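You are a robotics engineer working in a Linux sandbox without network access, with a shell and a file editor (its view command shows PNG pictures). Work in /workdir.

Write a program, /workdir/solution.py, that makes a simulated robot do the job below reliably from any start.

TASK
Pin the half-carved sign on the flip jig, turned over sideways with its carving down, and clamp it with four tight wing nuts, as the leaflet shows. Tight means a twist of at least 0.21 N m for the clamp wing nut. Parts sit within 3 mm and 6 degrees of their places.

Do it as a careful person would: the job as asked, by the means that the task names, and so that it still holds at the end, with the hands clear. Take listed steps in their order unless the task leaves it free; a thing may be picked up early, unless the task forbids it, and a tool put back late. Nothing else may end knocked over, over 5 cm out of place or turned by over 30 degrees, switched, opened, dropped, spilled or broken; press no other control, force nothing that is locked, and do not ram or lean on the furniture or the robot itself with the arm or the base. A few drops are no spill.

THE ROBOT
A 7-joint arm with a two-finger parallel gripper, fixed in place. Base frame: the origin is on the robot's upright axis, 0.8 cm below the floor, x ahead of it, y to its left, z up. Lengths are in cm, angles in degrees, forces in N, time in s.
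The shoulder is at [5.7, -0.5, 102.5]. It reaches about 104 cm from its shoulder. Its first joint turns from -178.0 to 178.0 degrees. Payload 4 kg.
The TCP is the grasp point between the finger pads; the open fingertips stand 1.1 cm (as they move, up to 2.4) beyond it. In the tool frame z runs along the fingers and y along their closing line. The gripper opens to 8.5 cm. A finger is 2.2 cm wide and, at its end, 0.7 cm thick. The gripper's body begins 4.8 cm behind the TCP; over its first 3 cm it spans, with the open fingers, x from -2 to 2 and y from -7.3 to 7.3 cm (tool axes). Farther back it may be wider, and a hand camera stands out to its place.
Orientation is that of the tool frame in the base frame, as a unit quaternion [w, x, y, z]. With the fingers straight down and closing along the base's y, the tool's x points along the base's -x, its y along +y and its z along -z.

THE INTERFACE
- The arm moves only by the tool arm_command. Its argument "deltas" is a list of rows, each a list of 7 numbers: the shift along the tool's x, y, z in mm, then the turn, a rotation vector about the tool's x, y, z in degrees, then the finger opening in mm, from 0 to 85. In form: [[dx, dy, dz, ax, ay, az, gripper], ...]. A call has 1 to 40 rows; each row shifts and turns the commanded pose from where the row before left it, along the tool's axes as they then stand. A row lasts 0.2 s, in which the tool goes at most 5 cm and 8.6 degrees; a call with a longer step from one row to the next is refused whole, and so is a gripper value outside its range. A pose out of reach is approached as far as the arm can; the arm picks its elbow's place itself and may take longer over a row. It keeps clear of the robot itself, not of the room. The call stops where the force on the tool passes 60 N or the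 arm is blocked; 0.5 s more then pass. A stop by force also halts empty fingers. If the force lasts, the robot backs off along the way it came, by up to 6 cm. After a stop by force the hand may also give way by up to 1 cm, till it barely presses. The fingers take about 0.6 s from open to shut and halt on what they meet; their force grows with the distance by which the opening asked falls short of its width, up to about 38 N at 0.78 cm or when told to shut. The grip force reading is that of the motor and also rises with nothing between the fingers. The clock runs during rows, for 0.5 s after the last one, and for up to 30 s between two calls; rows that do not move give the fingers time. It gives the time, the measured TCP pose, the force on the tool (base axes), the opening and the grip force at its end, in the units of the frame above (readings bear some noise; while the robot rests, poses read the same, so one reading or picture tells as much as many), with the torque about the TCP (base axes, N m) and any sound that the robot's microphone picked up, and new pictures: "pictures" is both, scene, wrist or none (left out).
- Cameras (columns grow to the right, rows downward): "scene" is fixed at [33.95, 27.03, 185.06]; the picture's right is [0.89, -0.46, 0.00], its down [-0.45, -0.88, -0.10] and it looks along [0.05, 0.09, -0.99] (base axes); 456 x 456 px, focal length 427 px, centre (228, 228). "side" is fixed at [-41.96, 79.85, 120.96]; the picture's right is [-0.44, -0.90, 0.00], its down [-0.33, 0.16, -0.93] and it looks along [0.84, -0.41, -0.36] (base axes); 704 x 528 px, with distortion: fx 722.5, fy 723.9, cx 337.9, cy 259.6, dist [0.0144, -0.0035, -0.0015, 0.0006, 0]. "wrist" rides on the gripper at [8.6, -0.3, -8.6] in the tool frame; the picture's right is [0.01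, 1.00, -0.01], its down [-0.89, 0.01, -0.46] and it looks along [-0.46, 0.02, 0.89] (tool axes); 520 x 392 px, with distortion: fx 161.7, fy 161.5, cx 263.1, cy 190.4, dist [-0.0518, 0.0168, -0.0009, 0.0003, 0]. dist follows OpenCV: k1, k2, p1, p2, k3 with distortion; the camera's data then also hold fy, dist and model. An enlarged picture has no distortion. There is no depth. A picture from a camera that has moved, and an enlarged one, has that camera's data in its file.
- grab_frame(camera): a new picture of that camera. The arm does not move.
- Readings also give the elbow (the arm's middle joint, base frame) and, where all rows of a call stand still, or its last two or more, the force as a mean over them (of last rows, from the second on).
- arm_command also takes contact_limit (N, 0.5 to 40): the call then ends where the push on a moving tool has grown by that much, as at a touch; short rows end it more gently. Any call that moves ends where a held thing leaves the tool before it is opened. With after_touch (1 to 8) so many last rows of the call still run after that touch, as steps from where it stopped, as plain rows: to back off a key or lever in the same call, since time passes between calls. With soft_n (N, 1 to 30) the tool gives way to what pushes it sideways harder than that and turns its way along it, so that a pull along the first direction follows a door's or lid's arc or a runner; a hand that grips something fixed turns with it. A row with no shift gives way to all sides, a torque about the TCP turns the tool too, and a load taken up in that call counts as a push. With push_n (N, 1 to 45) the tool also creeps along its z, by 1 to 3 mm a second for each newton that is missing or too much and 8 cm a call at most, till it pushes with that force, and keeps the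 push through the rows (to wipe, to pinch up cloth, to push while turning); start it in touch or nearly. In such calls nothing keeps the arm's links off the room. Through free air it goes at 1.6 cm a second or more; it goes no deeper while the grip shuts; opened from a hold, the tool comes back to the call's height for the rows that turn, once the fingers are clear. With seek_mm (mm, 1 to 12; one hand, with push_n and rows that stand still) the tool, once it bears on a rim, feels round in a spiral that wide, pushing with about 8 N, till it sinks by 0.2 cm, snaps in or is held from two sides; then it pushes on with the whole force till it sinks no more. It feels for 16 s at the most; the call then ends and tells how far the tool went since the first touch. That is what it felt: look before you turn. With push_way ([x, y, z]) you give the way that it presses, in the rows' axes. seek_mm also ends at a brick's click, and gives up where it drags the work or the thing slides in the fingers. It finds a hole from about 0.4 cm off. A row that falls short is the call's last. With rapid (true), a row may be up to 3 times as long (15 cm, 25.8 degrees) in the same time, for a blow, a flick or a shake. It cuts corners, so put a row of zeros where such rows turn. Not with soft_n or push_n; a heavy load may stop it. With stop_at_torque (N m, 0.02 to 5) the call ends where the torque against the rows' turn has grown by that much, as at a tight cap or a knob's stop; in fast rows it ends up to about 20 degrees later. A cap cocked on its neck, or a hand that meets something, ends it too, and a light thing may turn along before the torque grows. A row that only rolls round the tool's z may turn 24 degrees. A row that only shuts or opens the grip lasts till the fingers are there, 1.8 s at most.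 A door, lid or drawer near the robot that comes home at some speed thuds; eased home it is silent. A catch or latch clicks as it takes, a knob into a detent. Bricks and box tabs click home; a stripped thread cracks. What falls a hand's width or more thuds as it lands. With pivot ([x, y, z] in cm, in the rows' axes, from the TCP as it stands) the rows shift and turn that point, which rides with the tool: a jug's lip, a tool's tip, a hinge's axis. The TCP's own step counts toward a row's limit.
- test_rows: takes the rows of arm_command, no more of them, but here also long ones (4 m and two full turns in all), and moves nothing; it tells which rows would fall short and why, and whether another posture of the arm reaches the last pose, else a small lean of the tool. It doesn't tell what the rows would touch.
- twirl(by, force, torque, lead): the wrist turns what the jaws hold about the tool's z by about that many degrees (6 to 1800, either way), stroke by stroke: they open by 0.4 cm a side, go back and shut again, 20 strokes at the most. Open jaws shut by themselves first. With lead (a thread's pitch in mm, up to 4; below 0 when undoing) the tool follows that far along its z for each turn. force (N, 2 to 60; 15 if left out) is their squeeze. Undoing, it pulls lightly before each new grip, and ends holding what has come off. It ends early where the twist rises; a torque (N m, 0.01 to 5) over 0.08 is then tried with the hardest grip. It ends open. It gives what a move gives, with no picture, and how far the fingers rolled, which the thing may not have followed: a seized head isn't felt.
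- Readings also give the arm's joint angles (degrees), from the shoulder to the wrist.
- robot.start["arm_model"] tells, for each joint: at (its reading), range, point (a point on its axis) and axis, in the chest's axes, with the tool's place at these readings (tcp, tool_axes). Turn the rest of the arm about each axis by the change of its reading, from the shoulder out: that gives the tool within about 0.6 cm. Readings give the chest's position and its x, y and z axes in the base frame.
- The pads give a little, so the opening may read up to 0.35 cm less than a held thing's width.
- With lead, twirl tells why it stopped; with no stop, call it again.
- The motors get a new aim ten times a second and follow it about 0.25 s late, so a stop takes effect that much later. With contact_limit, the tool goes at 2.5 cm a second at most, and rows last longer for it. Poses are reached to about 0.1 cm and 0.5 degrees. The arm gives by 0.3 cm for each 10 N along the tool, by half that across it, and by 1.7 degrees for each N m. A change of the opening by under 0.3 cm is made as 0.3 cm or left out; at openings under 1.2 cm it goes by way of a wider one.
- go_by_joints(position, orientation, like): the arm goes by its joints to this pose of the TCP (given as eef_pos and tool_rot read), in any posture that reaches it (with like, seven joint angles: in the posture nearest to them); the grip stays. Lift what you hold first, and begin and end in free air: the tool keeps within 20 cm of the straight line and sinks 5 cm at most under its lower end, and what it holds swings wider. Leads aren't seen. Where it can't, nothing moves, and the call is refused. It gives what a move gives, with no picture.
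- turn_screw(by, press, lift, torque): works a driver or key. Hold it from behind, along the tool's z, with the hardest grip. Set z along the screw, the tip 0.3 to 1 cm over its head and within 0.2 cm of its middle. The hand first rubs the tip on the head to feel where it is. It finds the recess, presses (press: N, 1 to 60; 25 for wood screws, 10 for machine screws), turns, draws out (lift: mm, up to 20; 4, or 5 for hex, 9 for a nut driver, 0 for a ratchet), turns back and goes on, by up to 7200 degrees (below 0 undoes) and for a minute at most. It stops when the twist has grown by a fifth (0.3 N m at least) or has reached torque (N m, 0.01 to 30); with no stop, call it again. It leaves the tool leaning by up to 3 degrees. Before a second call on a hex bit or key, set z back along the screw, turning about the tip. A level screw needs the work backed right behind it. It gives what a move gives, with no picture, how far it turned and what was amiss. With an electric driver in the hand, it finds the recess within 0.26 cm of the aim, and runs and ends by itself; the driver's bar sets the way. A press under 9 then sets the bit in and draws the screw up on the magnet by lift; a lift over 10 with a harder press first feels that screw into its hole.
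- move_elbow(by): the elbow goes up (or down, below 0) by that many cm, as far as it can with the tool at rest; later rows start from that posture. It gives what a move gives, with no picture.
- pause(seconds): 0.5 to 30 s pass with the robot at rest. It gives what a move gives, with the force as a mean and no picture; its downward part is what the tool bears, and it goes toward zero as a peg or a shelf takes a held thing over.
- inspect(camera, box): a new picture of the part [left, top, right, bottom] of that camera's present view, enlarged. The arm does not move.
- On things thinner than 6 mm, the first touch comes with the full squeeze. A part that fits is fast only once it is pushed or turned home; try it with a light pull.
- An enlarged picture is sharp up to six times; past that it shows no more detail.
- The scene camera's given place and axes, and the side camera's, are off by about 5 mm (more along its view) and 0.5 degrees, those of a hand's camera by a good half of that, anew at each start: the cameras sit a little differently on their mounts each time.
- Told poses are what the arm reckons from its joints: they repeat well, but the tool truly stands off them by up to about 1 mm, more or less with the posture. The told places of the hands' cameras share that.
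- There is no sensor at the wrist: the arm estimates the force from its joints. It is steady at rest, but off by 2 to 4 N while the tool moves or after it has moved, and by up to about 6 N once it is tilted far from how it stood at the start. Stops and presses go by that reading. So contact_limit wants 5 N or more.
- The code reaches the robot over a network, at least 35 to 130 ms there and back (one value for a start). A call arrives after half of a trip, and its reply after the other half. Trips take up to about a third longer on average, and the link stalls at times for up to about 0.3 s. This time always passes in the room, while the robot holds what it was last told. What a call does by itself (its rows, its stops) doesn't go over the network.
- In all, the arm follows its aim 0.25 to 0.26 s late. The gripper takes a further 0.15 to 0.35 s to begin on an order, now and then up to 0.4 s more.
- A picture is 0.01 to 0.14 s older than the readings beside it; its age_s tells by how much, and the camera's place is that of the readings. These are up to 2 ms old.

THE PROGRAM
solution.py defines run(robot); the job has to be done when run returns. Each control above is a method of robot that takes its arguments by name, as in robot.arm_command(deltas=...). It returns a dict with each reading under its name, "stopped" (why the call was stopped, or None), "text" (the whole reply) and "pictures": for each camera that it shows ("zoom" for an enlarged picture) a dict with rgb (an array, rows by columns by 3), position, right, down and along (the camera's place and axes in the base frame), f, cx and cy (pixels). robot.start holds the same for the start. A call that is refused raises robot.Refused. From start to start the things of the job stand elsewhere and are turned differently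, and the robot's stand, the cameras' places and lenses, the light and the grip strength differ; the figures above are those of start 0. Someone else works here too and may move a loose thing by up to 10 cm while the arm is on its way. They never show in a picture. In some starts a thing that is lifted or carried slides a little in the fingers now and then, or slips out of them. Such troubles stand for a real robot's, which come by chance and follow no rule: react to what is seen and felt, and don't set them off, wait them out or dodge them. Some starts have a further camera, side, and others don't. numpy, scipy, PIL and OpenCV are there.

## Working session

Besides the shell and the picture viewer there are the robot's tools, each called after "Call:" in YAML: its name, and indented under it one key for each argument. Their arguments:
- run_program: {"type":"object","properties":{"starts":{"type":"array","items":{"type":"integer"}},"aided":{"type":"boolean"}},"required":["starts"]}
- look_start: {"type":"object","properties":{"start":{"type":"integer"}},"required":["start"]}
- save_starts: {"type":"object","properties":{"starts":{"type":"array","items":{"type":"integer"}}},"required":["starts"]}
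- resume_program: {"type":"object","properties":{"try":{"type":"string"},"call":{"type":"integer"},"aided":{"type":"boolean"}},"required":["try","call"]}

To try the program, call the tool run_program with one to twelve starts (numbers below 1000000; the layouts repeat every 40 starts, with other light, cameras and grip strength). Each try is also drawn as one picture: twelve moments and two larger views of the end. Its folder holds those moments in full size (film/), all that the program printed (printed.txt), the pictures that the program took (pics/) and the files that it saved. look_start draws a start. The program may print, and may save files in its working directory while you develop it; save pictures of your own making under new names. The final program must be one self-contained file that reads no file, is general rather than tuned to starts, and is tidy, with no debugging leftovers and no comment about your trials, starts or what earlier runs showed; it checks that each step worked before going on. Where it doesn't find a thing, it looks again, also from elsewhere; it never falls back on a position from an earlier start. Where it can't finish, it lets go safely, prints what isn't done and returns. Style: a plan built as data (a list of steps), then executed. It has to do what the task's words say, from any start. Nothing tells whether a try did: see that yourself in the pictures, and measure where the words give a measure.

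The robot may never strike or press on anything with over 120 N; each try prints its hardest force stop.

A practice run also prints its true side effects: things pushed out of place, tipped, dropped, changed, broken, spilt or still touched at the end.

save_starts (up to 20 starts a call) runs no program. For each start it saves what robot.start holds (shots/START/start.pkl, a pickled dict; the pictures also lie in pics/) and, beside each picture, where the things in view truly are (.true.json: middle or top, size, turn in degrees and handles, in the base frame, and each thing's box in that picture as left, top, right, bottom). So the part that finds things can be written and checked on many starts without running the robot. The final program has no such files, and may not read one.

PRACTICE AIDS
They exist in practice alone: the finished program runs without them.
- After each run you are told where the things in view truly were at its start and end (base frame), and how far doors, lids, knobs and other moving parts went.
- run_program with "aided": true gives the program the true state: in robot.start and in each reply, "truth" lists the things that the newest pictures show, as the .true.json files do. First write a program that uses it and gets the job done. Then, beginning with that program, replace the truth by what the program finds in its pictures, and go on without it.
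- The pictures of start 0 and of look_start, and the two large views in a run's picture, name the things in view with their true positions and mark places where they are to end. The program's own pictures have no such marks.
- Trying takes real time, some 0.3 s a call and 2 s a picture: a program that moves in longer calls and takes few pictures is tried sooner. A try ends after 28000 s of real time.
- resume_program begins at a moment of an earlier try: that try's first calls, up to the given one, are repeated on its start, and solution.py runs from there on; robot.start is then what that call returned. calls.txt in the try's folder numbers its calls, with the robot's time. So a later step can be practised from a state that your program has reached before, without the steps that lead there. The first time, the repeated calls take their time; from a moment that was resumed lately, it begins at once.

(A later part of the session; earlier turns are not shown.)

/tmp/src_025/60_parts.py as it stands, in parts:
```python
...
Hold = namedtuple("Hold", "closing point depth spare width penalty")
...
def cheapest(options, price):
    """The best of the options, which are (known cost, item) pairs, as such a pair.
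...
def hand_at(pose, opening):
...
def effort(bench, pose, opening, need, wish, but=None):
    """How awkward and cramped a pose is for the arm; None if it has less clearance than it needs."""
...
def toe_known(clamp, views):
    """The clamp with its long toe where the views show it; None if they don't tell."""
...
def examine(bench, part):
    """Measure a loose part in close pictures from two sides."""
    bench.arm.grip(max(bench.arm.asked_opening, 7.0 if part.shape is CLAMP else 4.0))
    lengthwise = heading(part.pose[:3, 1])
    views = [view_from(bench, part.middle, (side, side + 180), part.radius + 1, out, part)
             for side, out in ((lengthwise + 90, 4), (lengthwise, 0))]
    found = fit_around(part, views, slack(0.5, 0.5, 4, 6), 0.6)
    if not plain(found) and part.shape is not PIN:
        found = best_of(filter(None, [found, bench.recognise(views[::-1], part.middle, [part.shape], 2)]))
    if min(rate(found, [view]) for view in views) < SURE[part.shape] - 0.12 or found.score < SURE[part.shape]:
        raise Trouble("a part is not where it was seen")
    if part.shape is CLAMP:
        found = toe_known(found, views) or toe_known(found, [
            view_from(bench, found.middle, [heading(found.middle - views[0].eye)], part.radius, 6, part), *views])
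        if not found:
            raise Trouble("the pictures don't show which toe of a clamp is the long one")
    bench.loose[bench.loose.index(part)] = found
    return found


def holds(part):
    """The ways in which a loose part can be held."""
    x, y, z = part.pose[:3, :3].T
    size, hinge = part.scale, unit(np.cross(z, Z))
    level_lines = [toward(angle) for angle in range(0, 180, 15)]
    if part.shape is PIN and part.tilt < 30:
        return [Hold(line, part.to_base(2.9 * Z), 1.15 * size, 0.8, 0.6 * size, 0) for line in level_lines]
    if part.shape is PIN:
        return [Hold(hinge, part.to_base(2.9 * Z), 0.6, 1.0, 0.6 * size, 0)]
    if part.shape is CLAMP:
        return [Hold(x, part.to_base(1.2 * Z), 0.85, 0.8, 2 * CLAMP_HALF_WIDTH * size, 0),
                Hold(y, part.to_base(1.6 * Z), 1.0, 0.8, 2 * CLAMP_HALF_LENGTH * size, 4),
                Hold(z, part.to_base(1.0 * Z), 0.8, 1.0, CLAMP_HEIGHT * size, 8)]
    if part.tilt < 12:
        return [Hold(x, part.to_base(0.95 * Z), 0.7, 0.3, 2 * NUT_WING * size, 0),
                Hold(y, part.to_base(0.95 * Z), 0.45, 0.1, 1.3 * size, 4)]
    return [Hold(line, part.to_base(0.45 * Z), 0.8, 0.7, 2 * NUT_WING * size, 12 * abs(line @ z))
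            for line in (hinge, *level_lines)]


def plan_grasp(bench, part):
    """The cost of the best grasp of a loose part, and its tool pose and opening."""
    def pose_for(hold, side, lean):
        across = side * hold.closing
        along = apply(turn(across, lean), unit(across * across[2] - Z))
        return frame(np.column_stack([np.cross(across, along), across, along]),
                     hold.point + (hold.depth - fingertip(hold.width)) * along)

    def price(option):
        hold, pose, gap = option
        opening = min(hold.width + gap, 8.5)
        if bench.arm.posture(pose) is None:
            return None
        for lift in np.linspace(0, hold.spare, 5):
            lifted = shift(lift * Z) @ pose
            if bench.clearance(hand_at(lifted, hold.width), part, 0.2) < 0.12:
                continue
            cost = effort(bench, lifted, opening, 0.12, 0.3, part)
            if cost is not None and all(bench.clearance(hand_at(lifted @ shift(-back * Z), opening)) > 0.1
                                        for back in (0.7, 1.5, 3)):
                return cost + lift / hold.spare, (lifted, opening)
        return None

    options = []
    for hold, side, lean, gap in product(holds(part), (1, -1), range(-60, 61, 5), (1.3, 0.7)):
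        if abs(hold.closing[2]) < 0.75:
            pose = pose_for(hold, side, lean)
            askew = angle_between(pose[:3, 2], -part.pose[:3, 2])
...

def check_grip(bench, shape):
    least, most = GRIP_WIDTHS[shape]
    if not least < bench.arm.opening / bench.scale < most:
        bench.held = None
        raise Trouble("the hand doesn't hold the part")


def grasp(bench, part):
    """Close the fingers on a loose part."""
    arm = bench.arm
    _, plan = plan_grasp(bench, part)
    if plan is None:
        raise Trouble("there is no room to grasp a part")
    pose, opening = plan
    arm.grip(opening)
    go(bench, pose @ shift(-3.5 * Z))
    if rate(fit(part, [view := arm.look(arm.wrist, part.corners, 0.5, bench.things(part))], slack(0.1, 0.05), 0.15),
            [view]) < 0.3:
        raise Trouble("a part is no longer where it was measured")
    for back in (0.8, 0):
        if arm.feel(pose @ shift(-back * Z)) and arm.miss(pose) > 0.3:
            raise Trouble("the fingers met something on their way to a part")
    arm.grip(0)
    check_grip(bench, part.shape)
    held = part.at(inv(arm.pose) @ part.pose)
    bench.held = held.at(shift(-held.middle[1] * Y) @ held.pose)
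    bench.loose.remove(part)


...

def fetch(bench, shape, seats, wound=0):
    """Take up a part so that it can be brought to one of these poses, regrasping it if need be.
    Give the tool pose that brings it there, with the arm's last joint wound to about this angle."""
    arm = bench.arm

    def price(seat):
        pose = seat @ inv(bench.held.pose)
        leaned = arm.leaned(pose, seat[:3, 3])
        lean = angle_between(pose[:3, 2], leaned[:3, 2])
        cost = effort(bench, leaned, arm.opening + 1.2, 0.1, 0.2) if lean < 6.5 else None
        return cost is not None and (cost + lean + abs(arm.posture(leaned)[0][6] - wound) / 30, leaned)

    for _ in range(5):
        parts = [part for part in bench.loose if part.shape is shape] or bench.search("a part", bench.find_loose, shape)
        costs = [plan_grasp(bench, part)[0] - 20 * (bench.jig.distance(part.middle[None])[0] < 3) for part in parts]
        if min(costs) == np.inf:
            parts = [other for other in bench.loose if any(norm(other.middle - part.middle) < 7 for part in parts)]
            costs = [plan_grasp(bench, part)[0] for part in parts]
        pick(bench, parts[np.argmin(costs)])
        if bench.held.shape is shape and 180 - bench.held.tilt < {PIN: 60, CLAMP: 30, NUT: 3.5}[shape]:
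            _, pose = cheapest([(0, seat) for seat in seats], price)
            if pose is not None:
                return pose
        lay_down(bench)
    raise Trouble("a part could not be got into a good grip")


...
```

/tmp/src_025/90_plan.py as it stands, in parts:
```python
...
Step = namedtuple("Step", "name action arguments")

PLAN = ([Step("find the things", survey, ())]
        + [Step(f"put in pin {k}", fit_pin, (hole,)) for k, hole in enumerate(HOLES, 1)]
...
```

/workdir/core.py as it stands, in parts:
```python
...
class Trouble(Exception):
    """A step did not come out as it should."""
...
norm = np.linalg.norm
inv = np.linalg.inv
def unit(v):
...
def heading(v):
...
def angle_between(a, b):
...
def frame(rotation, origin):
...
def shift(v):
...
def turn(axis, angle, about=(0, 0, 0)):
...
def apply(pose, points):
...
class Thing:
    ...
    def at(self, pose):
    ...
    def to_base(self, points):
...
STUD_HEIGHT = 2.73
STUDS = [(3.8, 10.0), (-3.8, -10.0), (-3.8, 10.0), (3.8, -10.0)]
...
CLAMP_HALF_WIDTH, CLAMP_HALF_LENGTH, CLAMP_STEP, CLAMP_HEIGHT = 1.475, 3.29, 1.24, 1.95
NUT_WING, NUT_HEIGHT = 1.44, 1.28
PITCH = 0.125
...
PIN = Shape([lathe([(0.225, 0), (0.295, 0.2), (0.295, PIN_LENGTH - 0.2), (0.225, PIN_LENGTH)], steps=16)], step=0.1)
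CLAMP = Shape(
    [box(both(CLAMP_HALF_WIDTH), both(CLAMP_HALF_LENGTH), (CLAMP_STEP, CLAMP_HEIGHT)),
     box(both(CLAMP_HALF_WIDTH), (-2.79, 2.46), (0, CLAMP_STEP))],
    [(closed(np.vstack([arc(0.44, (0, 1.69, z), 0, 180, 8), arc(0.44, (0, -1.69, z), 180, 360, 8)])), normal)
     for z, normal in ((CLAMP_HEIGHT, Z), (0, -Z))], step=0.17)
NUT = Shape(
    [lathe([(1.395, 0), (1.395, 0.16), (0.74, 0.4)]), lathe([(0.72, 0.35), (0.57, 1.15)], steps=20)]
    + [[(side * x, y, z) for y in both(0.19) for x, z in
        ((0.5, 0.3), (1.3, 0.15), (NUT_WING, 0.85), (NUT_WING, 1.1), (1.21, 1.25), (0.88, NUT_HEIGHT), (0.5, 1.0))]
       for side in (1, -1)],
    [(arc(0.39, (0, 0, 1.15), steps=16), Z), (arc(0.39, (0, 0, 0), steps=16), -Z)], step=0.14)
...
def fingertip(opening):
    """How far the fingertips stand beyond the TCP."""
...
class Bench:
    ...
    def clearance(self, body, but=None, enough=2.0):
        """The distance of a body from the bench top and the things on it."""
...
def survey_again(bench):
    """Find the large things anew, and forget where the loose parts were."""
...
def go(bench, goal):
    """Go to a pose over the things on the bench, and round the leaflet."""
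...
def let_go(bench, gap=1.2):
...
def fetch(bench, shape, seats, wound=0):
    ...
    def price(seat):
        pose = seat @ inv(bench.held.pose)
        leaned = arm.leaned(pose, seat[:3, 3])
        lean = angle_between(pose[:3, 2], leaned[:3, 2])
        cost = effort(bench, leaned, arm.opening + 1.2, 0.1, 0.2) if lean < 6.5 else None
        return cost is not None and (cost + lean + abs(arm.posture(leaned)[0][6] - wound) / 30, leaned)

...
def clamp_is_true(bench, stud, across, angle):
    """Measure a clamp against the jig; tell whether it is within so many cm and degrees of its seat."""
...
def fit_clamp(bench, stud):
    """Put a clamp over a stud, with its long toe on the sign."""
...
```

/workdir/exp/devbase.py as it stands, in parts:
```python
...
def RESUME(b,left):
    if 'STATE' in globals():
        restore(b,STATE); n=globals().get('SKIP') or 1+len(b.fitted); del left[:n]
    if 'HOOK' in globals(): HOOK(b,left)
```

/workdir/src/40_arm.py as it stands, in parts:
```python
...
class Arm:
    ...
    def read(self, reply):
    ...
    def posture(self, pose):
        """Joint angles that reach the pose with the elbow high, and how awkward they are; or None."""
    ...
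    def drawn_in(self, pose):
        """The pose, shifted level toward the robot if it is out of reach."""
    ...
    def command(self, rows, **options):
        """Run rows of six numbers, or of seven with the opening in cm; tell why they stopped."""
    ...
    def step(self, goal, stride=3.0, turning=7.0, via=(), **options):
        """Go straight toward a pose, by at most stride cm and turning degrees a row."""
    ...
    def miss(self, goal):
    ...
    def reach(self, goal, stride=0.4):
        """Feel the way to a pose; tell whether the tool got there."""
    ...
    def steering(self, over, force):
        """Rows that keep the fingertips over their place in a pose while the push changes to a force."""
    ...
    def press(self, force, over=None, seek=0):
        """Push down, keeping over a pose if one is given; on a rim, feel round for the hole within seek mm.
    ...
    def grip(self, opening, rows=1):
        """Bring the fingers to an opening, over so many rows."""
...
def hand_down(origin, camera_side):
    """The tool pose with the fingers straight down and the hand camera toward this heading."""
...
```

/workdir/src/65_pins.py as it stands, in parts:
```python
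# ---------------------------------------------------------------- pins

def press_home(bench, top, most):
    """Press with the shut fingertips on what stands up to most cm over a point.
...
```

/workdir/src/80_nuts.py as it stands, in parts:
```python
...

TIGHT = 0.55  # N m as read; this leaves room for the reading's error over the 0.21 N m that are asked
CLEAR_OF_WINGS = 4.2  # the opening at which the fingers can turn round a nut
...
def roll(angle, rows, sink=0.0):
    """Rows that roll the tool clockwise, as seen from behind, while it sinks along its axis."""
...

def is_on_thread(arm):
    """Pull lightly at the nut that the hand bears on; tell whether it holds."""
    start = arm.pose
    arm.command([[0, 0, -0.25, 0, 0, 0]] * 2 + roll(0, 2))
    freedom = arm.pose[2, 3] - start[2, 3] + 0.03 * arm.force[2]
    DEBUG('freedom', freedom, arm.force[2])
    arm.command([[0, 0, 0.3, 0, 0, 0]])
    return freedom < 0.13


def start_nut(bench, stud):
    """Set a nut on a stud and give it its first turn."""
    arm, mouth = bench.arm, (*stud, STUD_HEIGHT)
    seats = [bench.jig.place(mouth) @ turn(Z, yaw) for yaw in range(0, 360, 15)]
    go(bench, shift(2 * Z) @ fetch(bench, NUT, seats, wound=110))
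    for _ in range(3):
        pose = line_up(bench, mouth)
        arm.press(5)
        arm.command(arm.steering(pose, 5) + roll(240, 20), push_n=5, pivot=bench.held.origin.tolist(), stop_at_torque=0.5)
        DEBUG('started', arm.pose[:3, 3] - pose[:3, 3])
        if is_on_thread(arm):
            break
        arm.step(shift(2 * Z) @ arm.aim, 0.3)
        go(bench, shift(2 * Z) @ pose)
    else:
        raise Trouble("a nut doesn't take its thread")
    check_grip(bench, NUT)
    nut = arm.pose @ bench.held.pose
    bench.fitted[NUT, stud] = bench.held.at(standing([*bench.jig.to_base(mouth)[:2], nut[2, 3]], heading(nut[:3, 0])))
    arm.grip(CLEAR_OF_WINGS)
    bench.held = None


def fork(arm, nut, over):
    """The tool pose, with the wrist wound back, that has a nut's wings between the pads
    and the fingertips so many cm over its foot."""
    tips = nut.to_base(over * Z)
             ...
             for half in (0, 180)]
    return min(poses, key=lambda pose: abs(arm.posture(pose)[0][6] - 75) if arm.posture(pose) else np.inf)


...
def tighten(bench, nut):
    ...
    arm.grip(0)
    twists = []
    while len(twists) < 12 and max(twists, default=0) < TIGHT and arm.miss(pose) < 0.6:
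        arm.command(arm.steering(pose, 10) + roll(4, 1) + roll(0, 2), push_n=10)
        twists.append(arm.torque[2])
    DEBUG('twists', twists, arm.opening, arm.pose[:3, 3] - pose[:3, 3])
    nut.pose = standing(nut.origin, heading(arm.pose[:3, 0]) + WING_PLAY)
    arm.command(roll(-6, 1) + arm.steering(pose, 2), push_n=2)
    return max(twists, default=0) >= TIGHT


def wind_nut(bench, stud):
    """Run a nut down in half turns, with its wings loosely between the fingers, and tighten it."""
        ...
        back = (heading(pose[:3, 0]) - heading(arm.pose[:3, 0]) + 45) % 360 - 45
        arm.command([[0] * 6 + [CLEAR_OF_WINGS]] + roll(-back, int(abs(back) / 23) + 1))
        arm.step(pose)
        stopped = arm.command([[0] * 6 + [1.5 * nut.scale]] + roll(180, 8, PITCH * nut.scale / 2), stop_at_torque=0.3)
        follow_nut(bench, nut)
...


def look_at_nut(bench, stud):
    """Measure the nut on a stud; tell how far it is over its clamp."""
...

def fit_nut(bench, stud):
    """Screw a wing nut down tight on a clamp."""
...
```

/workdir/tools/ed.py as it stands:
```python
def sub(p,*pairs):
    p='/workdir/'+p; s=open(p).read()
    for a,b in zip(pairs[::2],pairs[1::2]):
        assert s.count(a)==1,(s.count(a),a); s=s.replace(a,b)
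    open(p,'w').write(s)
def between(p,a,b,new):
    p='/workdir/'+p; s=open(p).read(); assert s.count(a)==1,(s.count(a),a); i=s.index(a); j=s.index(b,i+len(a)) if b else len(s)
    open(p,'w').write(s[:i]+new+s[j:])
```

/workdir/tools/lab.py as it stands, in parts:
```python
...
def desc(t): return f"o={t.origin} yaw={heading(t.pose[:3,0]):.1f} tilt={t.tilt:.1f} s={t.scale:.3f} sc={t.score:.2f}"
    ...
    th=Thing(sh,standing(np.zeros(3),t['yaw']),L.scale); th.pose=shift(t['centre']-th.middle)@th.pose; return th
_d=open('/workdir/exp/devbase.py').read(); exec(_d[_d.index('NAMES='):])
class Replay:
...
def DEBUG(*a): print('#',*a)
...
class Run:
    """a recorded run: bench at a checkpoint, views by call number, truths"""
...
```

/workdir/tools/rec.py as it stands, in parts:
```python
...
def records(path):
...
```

View /workdir/view/m.png

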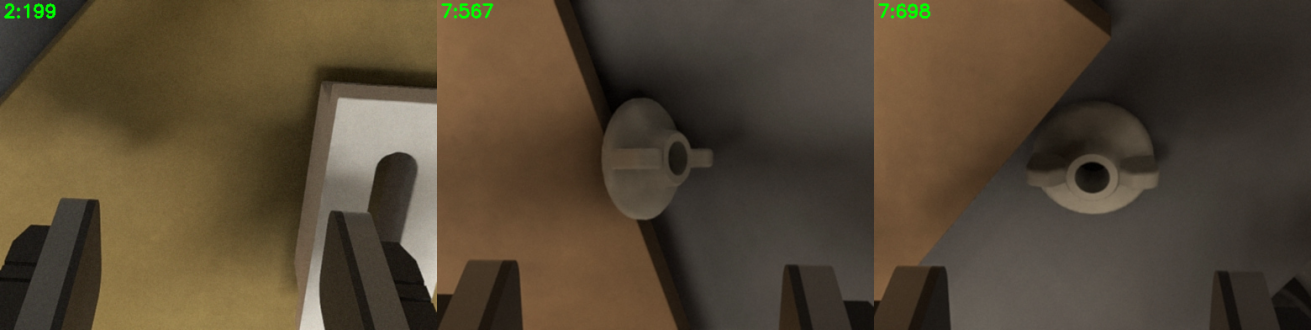

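```bash
cd /workdir && python3 /tmp/nut.py 026_start16 390 403 | cut -c1-110; python3 /tmp/nut.py 026_start7 426 436| cut -c1-110; python3 tools/track.py 026_start2 toe 190 204 | cut -c1-110; python3 - <<'E'
import sys; sys.path.append('/workdir/tools')
from rec import records
R=records('026_start16')
print([t for t in R[-1][3]['truth'] if 'nut' in t['name']][0], R[-1][3].keys())
E
```

```text
390 9 [28.74 31.81 83.8] 100 w 1.48 F [-1 1 -2] 0.48 N [28.8 31.6 81.5] -53 0 C 109 J [39.3 31.3] 109 !
391 3 [28.9 31.42 83.89] 114 w 1.32 F [2 1 0] 0.18 N [28.8 31.6 81.5] -53 0 C 109 J [39.3 31.3] 109 !
394 2 [28.82 31.58 83.87] 114 w 1.25 F [-2 0 -1] 0.04 N [28.8 31.6 81.5] -53 0 C 109 J [39.3 31.3] 109 
395 5 [28.84 31.57 83.86] 111 w 1.25 F [-3 -1 10] 0.24 N [28.8 31.6 81.5] -53 0 C 109 J [39.3 31.3] 109 
396 5 [28.83 31.57 83.85] 107 w 1.27 F [-3 0 10] 0.31 N [28.8 31.6 81.5] -54 0 C 109 J [39.3 31.3] 109 
397 5 [28.83 31.57 83.85] 103 w 1.27 F [-3 -2 12] 0.4 N [28.8 31.6 81.5] -57 0 C 109 J [39.3 31.3] 109 
398 5 [28.83 31.56 83.84] 100 w 1.27 F [-2 1 10] 0.42 N [28.8 31.6 81.5] -60 0 C 109 J [39.3 31.3] 109 
399 5 [28.83 31.56 83.84] 96 w 1.27 F [-2 -1 9] 0.65 N [28.8 31.6 81.5] -63 0 C 109 J [39.3 31.3] 109 
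400 3 [28.84 31.56 83.84] 100 w 1.25 F [-4 -2 4] 0.14 N [28.8 31.6 81.5] -63 0 C 109 J [39.3 31.3] 109 
401 2 [28.84 31.56 83.84] 100 w 2.44 F [1 0 1] 0.13 N [28.8 31.6 81.5] -63 0 C 109 J [39.3 31.3] 109 
402 4 [28.98 31.55 87.29] 100 w 2.44 F [0 1 -1] 0.03 N [28.8 31.6 81.5] -63 0 C 109 J [39.3 31.3] 109 
403 1 [29 31.67 87.39] 100 w 2.44 F [0 1 0] 0.04 N [28.8 31.6 81.5] -63 0 C 109 J [39.3 31.3] 109 
426 1 [59.51 32.41 83.62] 143 w 4.25 F [0 1 0] 0.05 N [59.5 32.4 81.1] -17 0 C -45 J [50.3 28.3] -45 
427 9 [59.41 32.6 83.56] 112 w 1.48 F [-1 1 2] 0.04 N [59.5 32.4 81.1] -41 0 C -45 J [50.3 28.3] -45 !
428 3 [59.58 32.35 83.61] 124 w 1.44 F [-1 0 -1] 0.17 N [59.5 32.4 81.1] -43 0 C -45 J [50.3 28.3] -45 !
429 1 [59.57 32.35 83.61] 126 w 1.44 F [0 -1 0] 0.05 N [59.5 32.4 81.1] -43 0 C -45 J [50.3 28.3] -45 
430 1 [59.57 32.36 83.61] 126 w 1.44 F [0 -1 0] 0.04 N [59.5 32.4 81.1] -43 0 C -45 J [50.3 28.3] -45 
431 2 [59.53 32.37 83.61] 126 w 1.17 F [1 1 0] 0.19 N [59.5 32.4 81.1] -43 0 C -45 J [50.3 28.3] -45 
432 5 [59.52 32.39 83.61] 123 w 1.21 F [2 0 10] 0.27 N [59.5 32.4 81.1] -43 0 C -45 J [50.3 28.3] -45 
433 5 [59.51 32.4 83.6] 118 w 1.21 F [4 2 11] 0.56 N [59.5 32.4 81.1] -43 0 C -45 J [50.3 28.3] -45 
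434 3 [59.53 32.36 83.6] 124 w 1.21 F [1 3 2] 0.19 N [59.5 32.4 81.1] -43 0 C -45 J [50.3 28.3] -45 
435 2 [59.42 32.28 83.37] 124 w 2.46 F [-1 1 0] 0.22 N [59.5 32.4 81.1] -43 0 C -45 J [50.3 28.3] -45 
436 4 [59.44 32.31 86.91] 124 w 2.46 F [-1 1 -2] -0.01 N [59.5 32.4 81.1] -43 0 C -45 J [50.3 28.3] -45 
190 {} [42.47, 46.66, 90.54] [-0.1, 0.8, 0.9] [53.8, 35.6, 76.7] 61.0 0
192 {} [63.68, 40.82, 90.44] [0.7, 1.2, 0.1] [64.3, 37.0, 76.7] -88.0 0
198 {} [64.32, 37.01, 81.95] [0.2, 0.9, 3.2] [63.4, 33.0, 76.7] -89.0 0
{'name': 'clamp wing nut', 'centre': [49.7, 30.7, 81.5], 'size': [2.9, 2.3, 1.3], 'yaw': 103.0, 'tilt': 0, 'foot_top_z': [80.9, 82.1]} dict_keys(['stopped', 'text', 'taken', 'truth', 'pictures'])
```

```bash
cd /workdir && python3 - <<'E'
import sys; sys.path.append('tools')
from ed import sub,between
between('src/80_nuts.py','def is_on_thread(','def start_nut(','''def is_on_thread(arm):
    """Pull lightly at the nut that the hand bears on; tell whether it holds."""
    start = arm.pose[2, 3]
    for _ in range(8):
        arm.command([[0, 0, -0.15, 0, 0, 0]] + roll(0, 2))
        if arm.force[2] < -5 or arm.pose[2, 3] > start + 0.2:
            break
    DEBUG('freedom', _, arm.pose[2, 3] - start, arm.force[2])
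    holding = arm.force[2] < -5 or arm.pose[2, 3] < start + 0.2
    arm.command([[0, 0, 0.2 * holding, 0, 0, 0]])
    return holding


''')
sub('src/80_nuts.py','roll(-back, int(abs(back) / 23) + 1)','roll(-back, int(abs(back) / 13) + 1)','roll(180, 8, PITCH','roll(180, 15, PITCH',
'''    twists = []
    while len(twists) < 12 and max(twists, default=0) < TIGHT and arm.miss(pose) < 0.6:
        arm.command(arm.steering(pose, 10) + roll(4, 1) + roll(0, 2), push_n=10)
        twists.append(arm.torque[2])
''','''    twists, tight = [0.0], False
    while not tight and len(twists) < (20 if np.mean(twists[-3:]) > 0.22 else 7) and arm.miss(pose) < 0.6:
        arm.command(arm.steering(pose, 10) + roll(3, 1) + roll(0, 2), push_n=10)
        twists.append(arm.torque[2])
        tight = np.mean(twists[-2:]) > TIGHT
''','return max(twists, default=0) >= TIGHT','return tight','TIGHT = 0.55','TIGHT = 0.52')
between('src/60_parts.py','    if part.shape is PIN:\n        return [Hold(hinge','def check_grip(','''    if part.shape is PIN:
        return [Hold(hinge, part.to_base(2.9 * Z), 0.3, 0.8, 0.6 * size, 0)]
    if part.shape is CLAMP:
        return [Hold(x, part.to_base(1.2 * Z), 0.85, 0.8, 2 * CLAMP_HALF_WIDTH * size, 0),
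                Hold(y, part.to_base(1.6 * Z), 1.0, 0.8, 2 * CLAMP_HALF_LENGTH * size, 4),
                Hold(z, part.to_base(1.0 * Z), 0.8, 1.0, CLAMP_HEIGHT * size, 8)]
    if part.tilt < 12:
        return [Hold(x, part.to_base(0.95 * Z), 0.7, 0.3, 2 * NUT_WING * size, 0)] + [
            Hold(line, part.to_base(0.95 * Z), 0.45, 0.2, (1.3 + 1.6 * abs(line @ x)) * size, 12 + 4 * abs(line @ x))
            for line in (y, *level_lines) if abs(line @ x) < 0.9]
    return [Hold(line, part.to_base(0.45 * Z), 0.8, 0.7, 2 * NUT_WING * size, 12 * abs(line @ z))
            for line in (hinge, *level_lines)]


def plan_grasp(bench, part):
    """The cost of the best grasp of a loose part, and its tool pose and opening."""
    def pose_for(hold, side, lean):
        across = side * hold.closing
        along = apply(turn(across, lean), unit(across * across[2] - Z))
        return frame(np.column_stack([np.cross(across, along), across, along]),
                     hold.point + (hold.depth - fingertip(hold.width)) * along)

    def price(option):
        hold, pose, gap = option
        opening = min(hold.width + gap, 8.5)
        if bench.arm.posture(pose) is None:
            return None
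        lift = 0.0
        while lift <= hold.spare:
            lifted = shift(lift * Z) @ pose
            room = min(bench.clearance(hand_at(lifted, width), part, 0.3) for width in (hold.width, opening))
            if room > 0.12:
                cost = effort(bench, lifted, opening, 0.12, 0.3, part)
                free = all(bench.clearance(hand_at(lifted @ shift(-back * Z), opening), part) > 0.1 for back in (0.7, 1.5, 3))
                return cost is not None and free and (cost + lift / hold.spare, (lifted, opening))
            lift += max(0.17 - room, 0.08)
        return None

    options = []
    asides = {PIN: [0], CLAMP: [0, 1.2, -1.2], NUT: [0, 0.7, -0.7]}[part.shape]
    for hold, side, lean in product(holds(part), (1, -1), range(-60, 61, 5)):
        if abs(hold.closing[2]) < 0.75:
            pose = pose_for(hold, side, lean)
            askew = angle_between(pose[:3, 2], -part.pose[:3, 2])
            options += [(hold.penalty + askew / 10 + min(askew, 5) / 3 + 1.3 - gap + 4 * abs(aside),
                         (hold, pose @ shift(aside * X), gap)) for gap, aside in product((1.3, 0.7), asides)]
    return cheapest(options, price)


''')
sub('src/60_parts.py','''            raise Trouble("the fingers met something on their way to a part")
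''','''            raise Trouble("the fingers met something on their way to a part")
    if part.shape is PIN and part.tilt > 45:
        arm.press(5)
''','''    if part.shape is CLAMP:
        found = toe_known(found, views)''','''    if part.shape is PIN and found.tilt > 45:
        found = min((found, found.at(found.pose @ turn(X, 180, PIN.middle * found.scale))),
                    key=lambda pin: plan_grasp(bench, pin)[0])
    if part.shape is CLAMP:
        found = toe_known(found, views)''',
'''        if bench.held.shape is shape and 180 - bench.held.tilt < {PIN: 60, CLAMP: 30, NUT: 3.5}[shape]:
''','''        if bench.held.shape is shape and is_held_well(bench.held):
''','''def fetch(''','''def is_held_well(held):
    """Whether a part is held from above and, if it is a nut, by the tips of its wings."""
    return (180 - held.tilt < {PIN: 60, CLAMP: 30, NUT: 3.5}[held.shape]
            and (held.shape is not NUT or abs(held.pose[1, 0]) > 0.98))


def fetch(''')
E
cat > /tmp/g.py <<'E'
exec(open('/workdir/tools/lab.py').read())
for n in (567,698):
    r=Run('026_start7',n); b=r.b
    for p in b.loose:
        t=time.time(); c,pl=plan_grasp(b,p)
        print(n,desc(p),round(c,1),pl and (round(angle_between(pl[0][:3,2],-Z)),(inv(pl[0])@p.pose)[:3,3],round(pl[1],2)),round(time.time()-t,1))
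E
python3 /tmp/g.py
```

```text
567 o=[ 58.718 -10.283  73.492] yaw=68.0 tilt=5.7 s=0.940 sc=0.69 15.9 (6, array([0.699, 0.   , 2.893]), np.float64(1.92)) 0.5
567 o=[68.542 -8.302 74.485] yaw=71.5 tilt=59.1 s=0.940 sc=0.62 9.9 (10, array([-1.006, -0.   ,  1.949]), 4.01) 0.4
698 o=[ 58.568 -10.269  73.433] yaw=67.5 tilt=0.5 s=0.940 sc=0.64 14.8 (0, array([0.005, 0.006, 2.87 ]), np.float64(3.44)) 0.4
```

```bash
cd /workdir && python3 - <<'E'
import sys; sys.path.append('tools')
from ed import sub,between
sub('src/65_pins.py','''# ---------------------------------------------------------------- pins

''','''# ---------------------------------------------------------------- the jig and its pins

def bring_jig_in_reach(bench):
    """If a stud is too far off for the upright hand, draw the jig a little nearer by its nearest stud."""
    arm, tops = bench.arm, bench.jig.to_base([(*stud, STUD_HEIGHT) for stud in STUDS])
    near, *_, far = sorted(tops, key=lambda top: norm(top - arm.shoulder))
    way = arm.drawn_in(hand_down(far + 3 * Z, 0))[:3, 3] - far - 3 * Z
    if norm(way) < 0.7:
        return
    pose = min((hand_down(near + 0.8 * Z, heading(way) + side) for side in (90, -90)),
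               key=lambda pose: effort(bench, pose, 2.4, 0.2, 1) or np.inf)
    arm.grip(2.4)
    go(bench, shift(2.5 * Z) @ pose)
    if not arm.reach(pose):
        raise Trouble("the fingers met something on their way to a stud")
    arm.grip(0)
    arm.step(shift(unit(way) * min(norm(way) + 0.5, 3.5)) @ pose, stride=0.3)
    let_go(bench)
    survey_again(bench)


''')
between('src/80_nuts.py','def fit_nut(',None,'''def free_clamp(bench, stud):
    """Undo a nut by a part of a turn and set the clamp under it right."""
    arm, nut = bench.arm, bench.fitted[NUT, stud]
    arm.grip(CLEAR_OF_WINGS)
    go(bench, fork(arm, nut, 0.55, wound=-60))
    arm.grip(0)
    arm.command(arm.steering(arm.pose, 8) + roll(-20, 6) + roll(-100, 10), push_n=8)
    arm.press(2, arm.pose)
    let_go(bench)
    del bench.fitted[NUT, stud]
    try:
        fit_clamp(bench, stud)
    finally:
        bench.fitted[NUT, stud] = nut


def fit_nut(bench, stud):
    """Screw a wing nut down tight on a clamp."""
    if (NUT, stud) in bench.fitted:
        look_at_nut(bench, stud)
    else:
        start_nut(bench, stud)
    wind_nut(bench, stud)
    if look_at_nut(bench, stud) > 0.3:
        raise Trouble("a nut has jammed short of its clamp")
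    if not clamp_is_true(bench, stud, 0.27, 5):
        free_clamp(bench, stud)
        raise Trouble("a clamp had shifted under its nut")
''')
sub('src/80_nuts.py','def fork(arm, nut, over):','def fork(arm, nut, over, wound=75):','''The tool pose, with the wrist wound back, that has a nut's wings between the pads
    and the fingertips so many cm over its foot.''','''The tool pose that has a nut's wings between the pads and the fingertips so many cm over its foot,
    with the arm's last joint wound to about this angle.''','[0][6] - 75)','[0][6] - wound)')
sub('src/90_plan.py','[Step("find the things", survey, ())]','[Step("find the things", survey, ()), Step("bring the jig within reach", bring_jig_in_reach, ())]')
sub('exp/devbase.py','or 1+len(b.fitted)','or 2+len(b.fitted)')
E
python3 build.py exp/devbase.py
```

```text
(no output)
```

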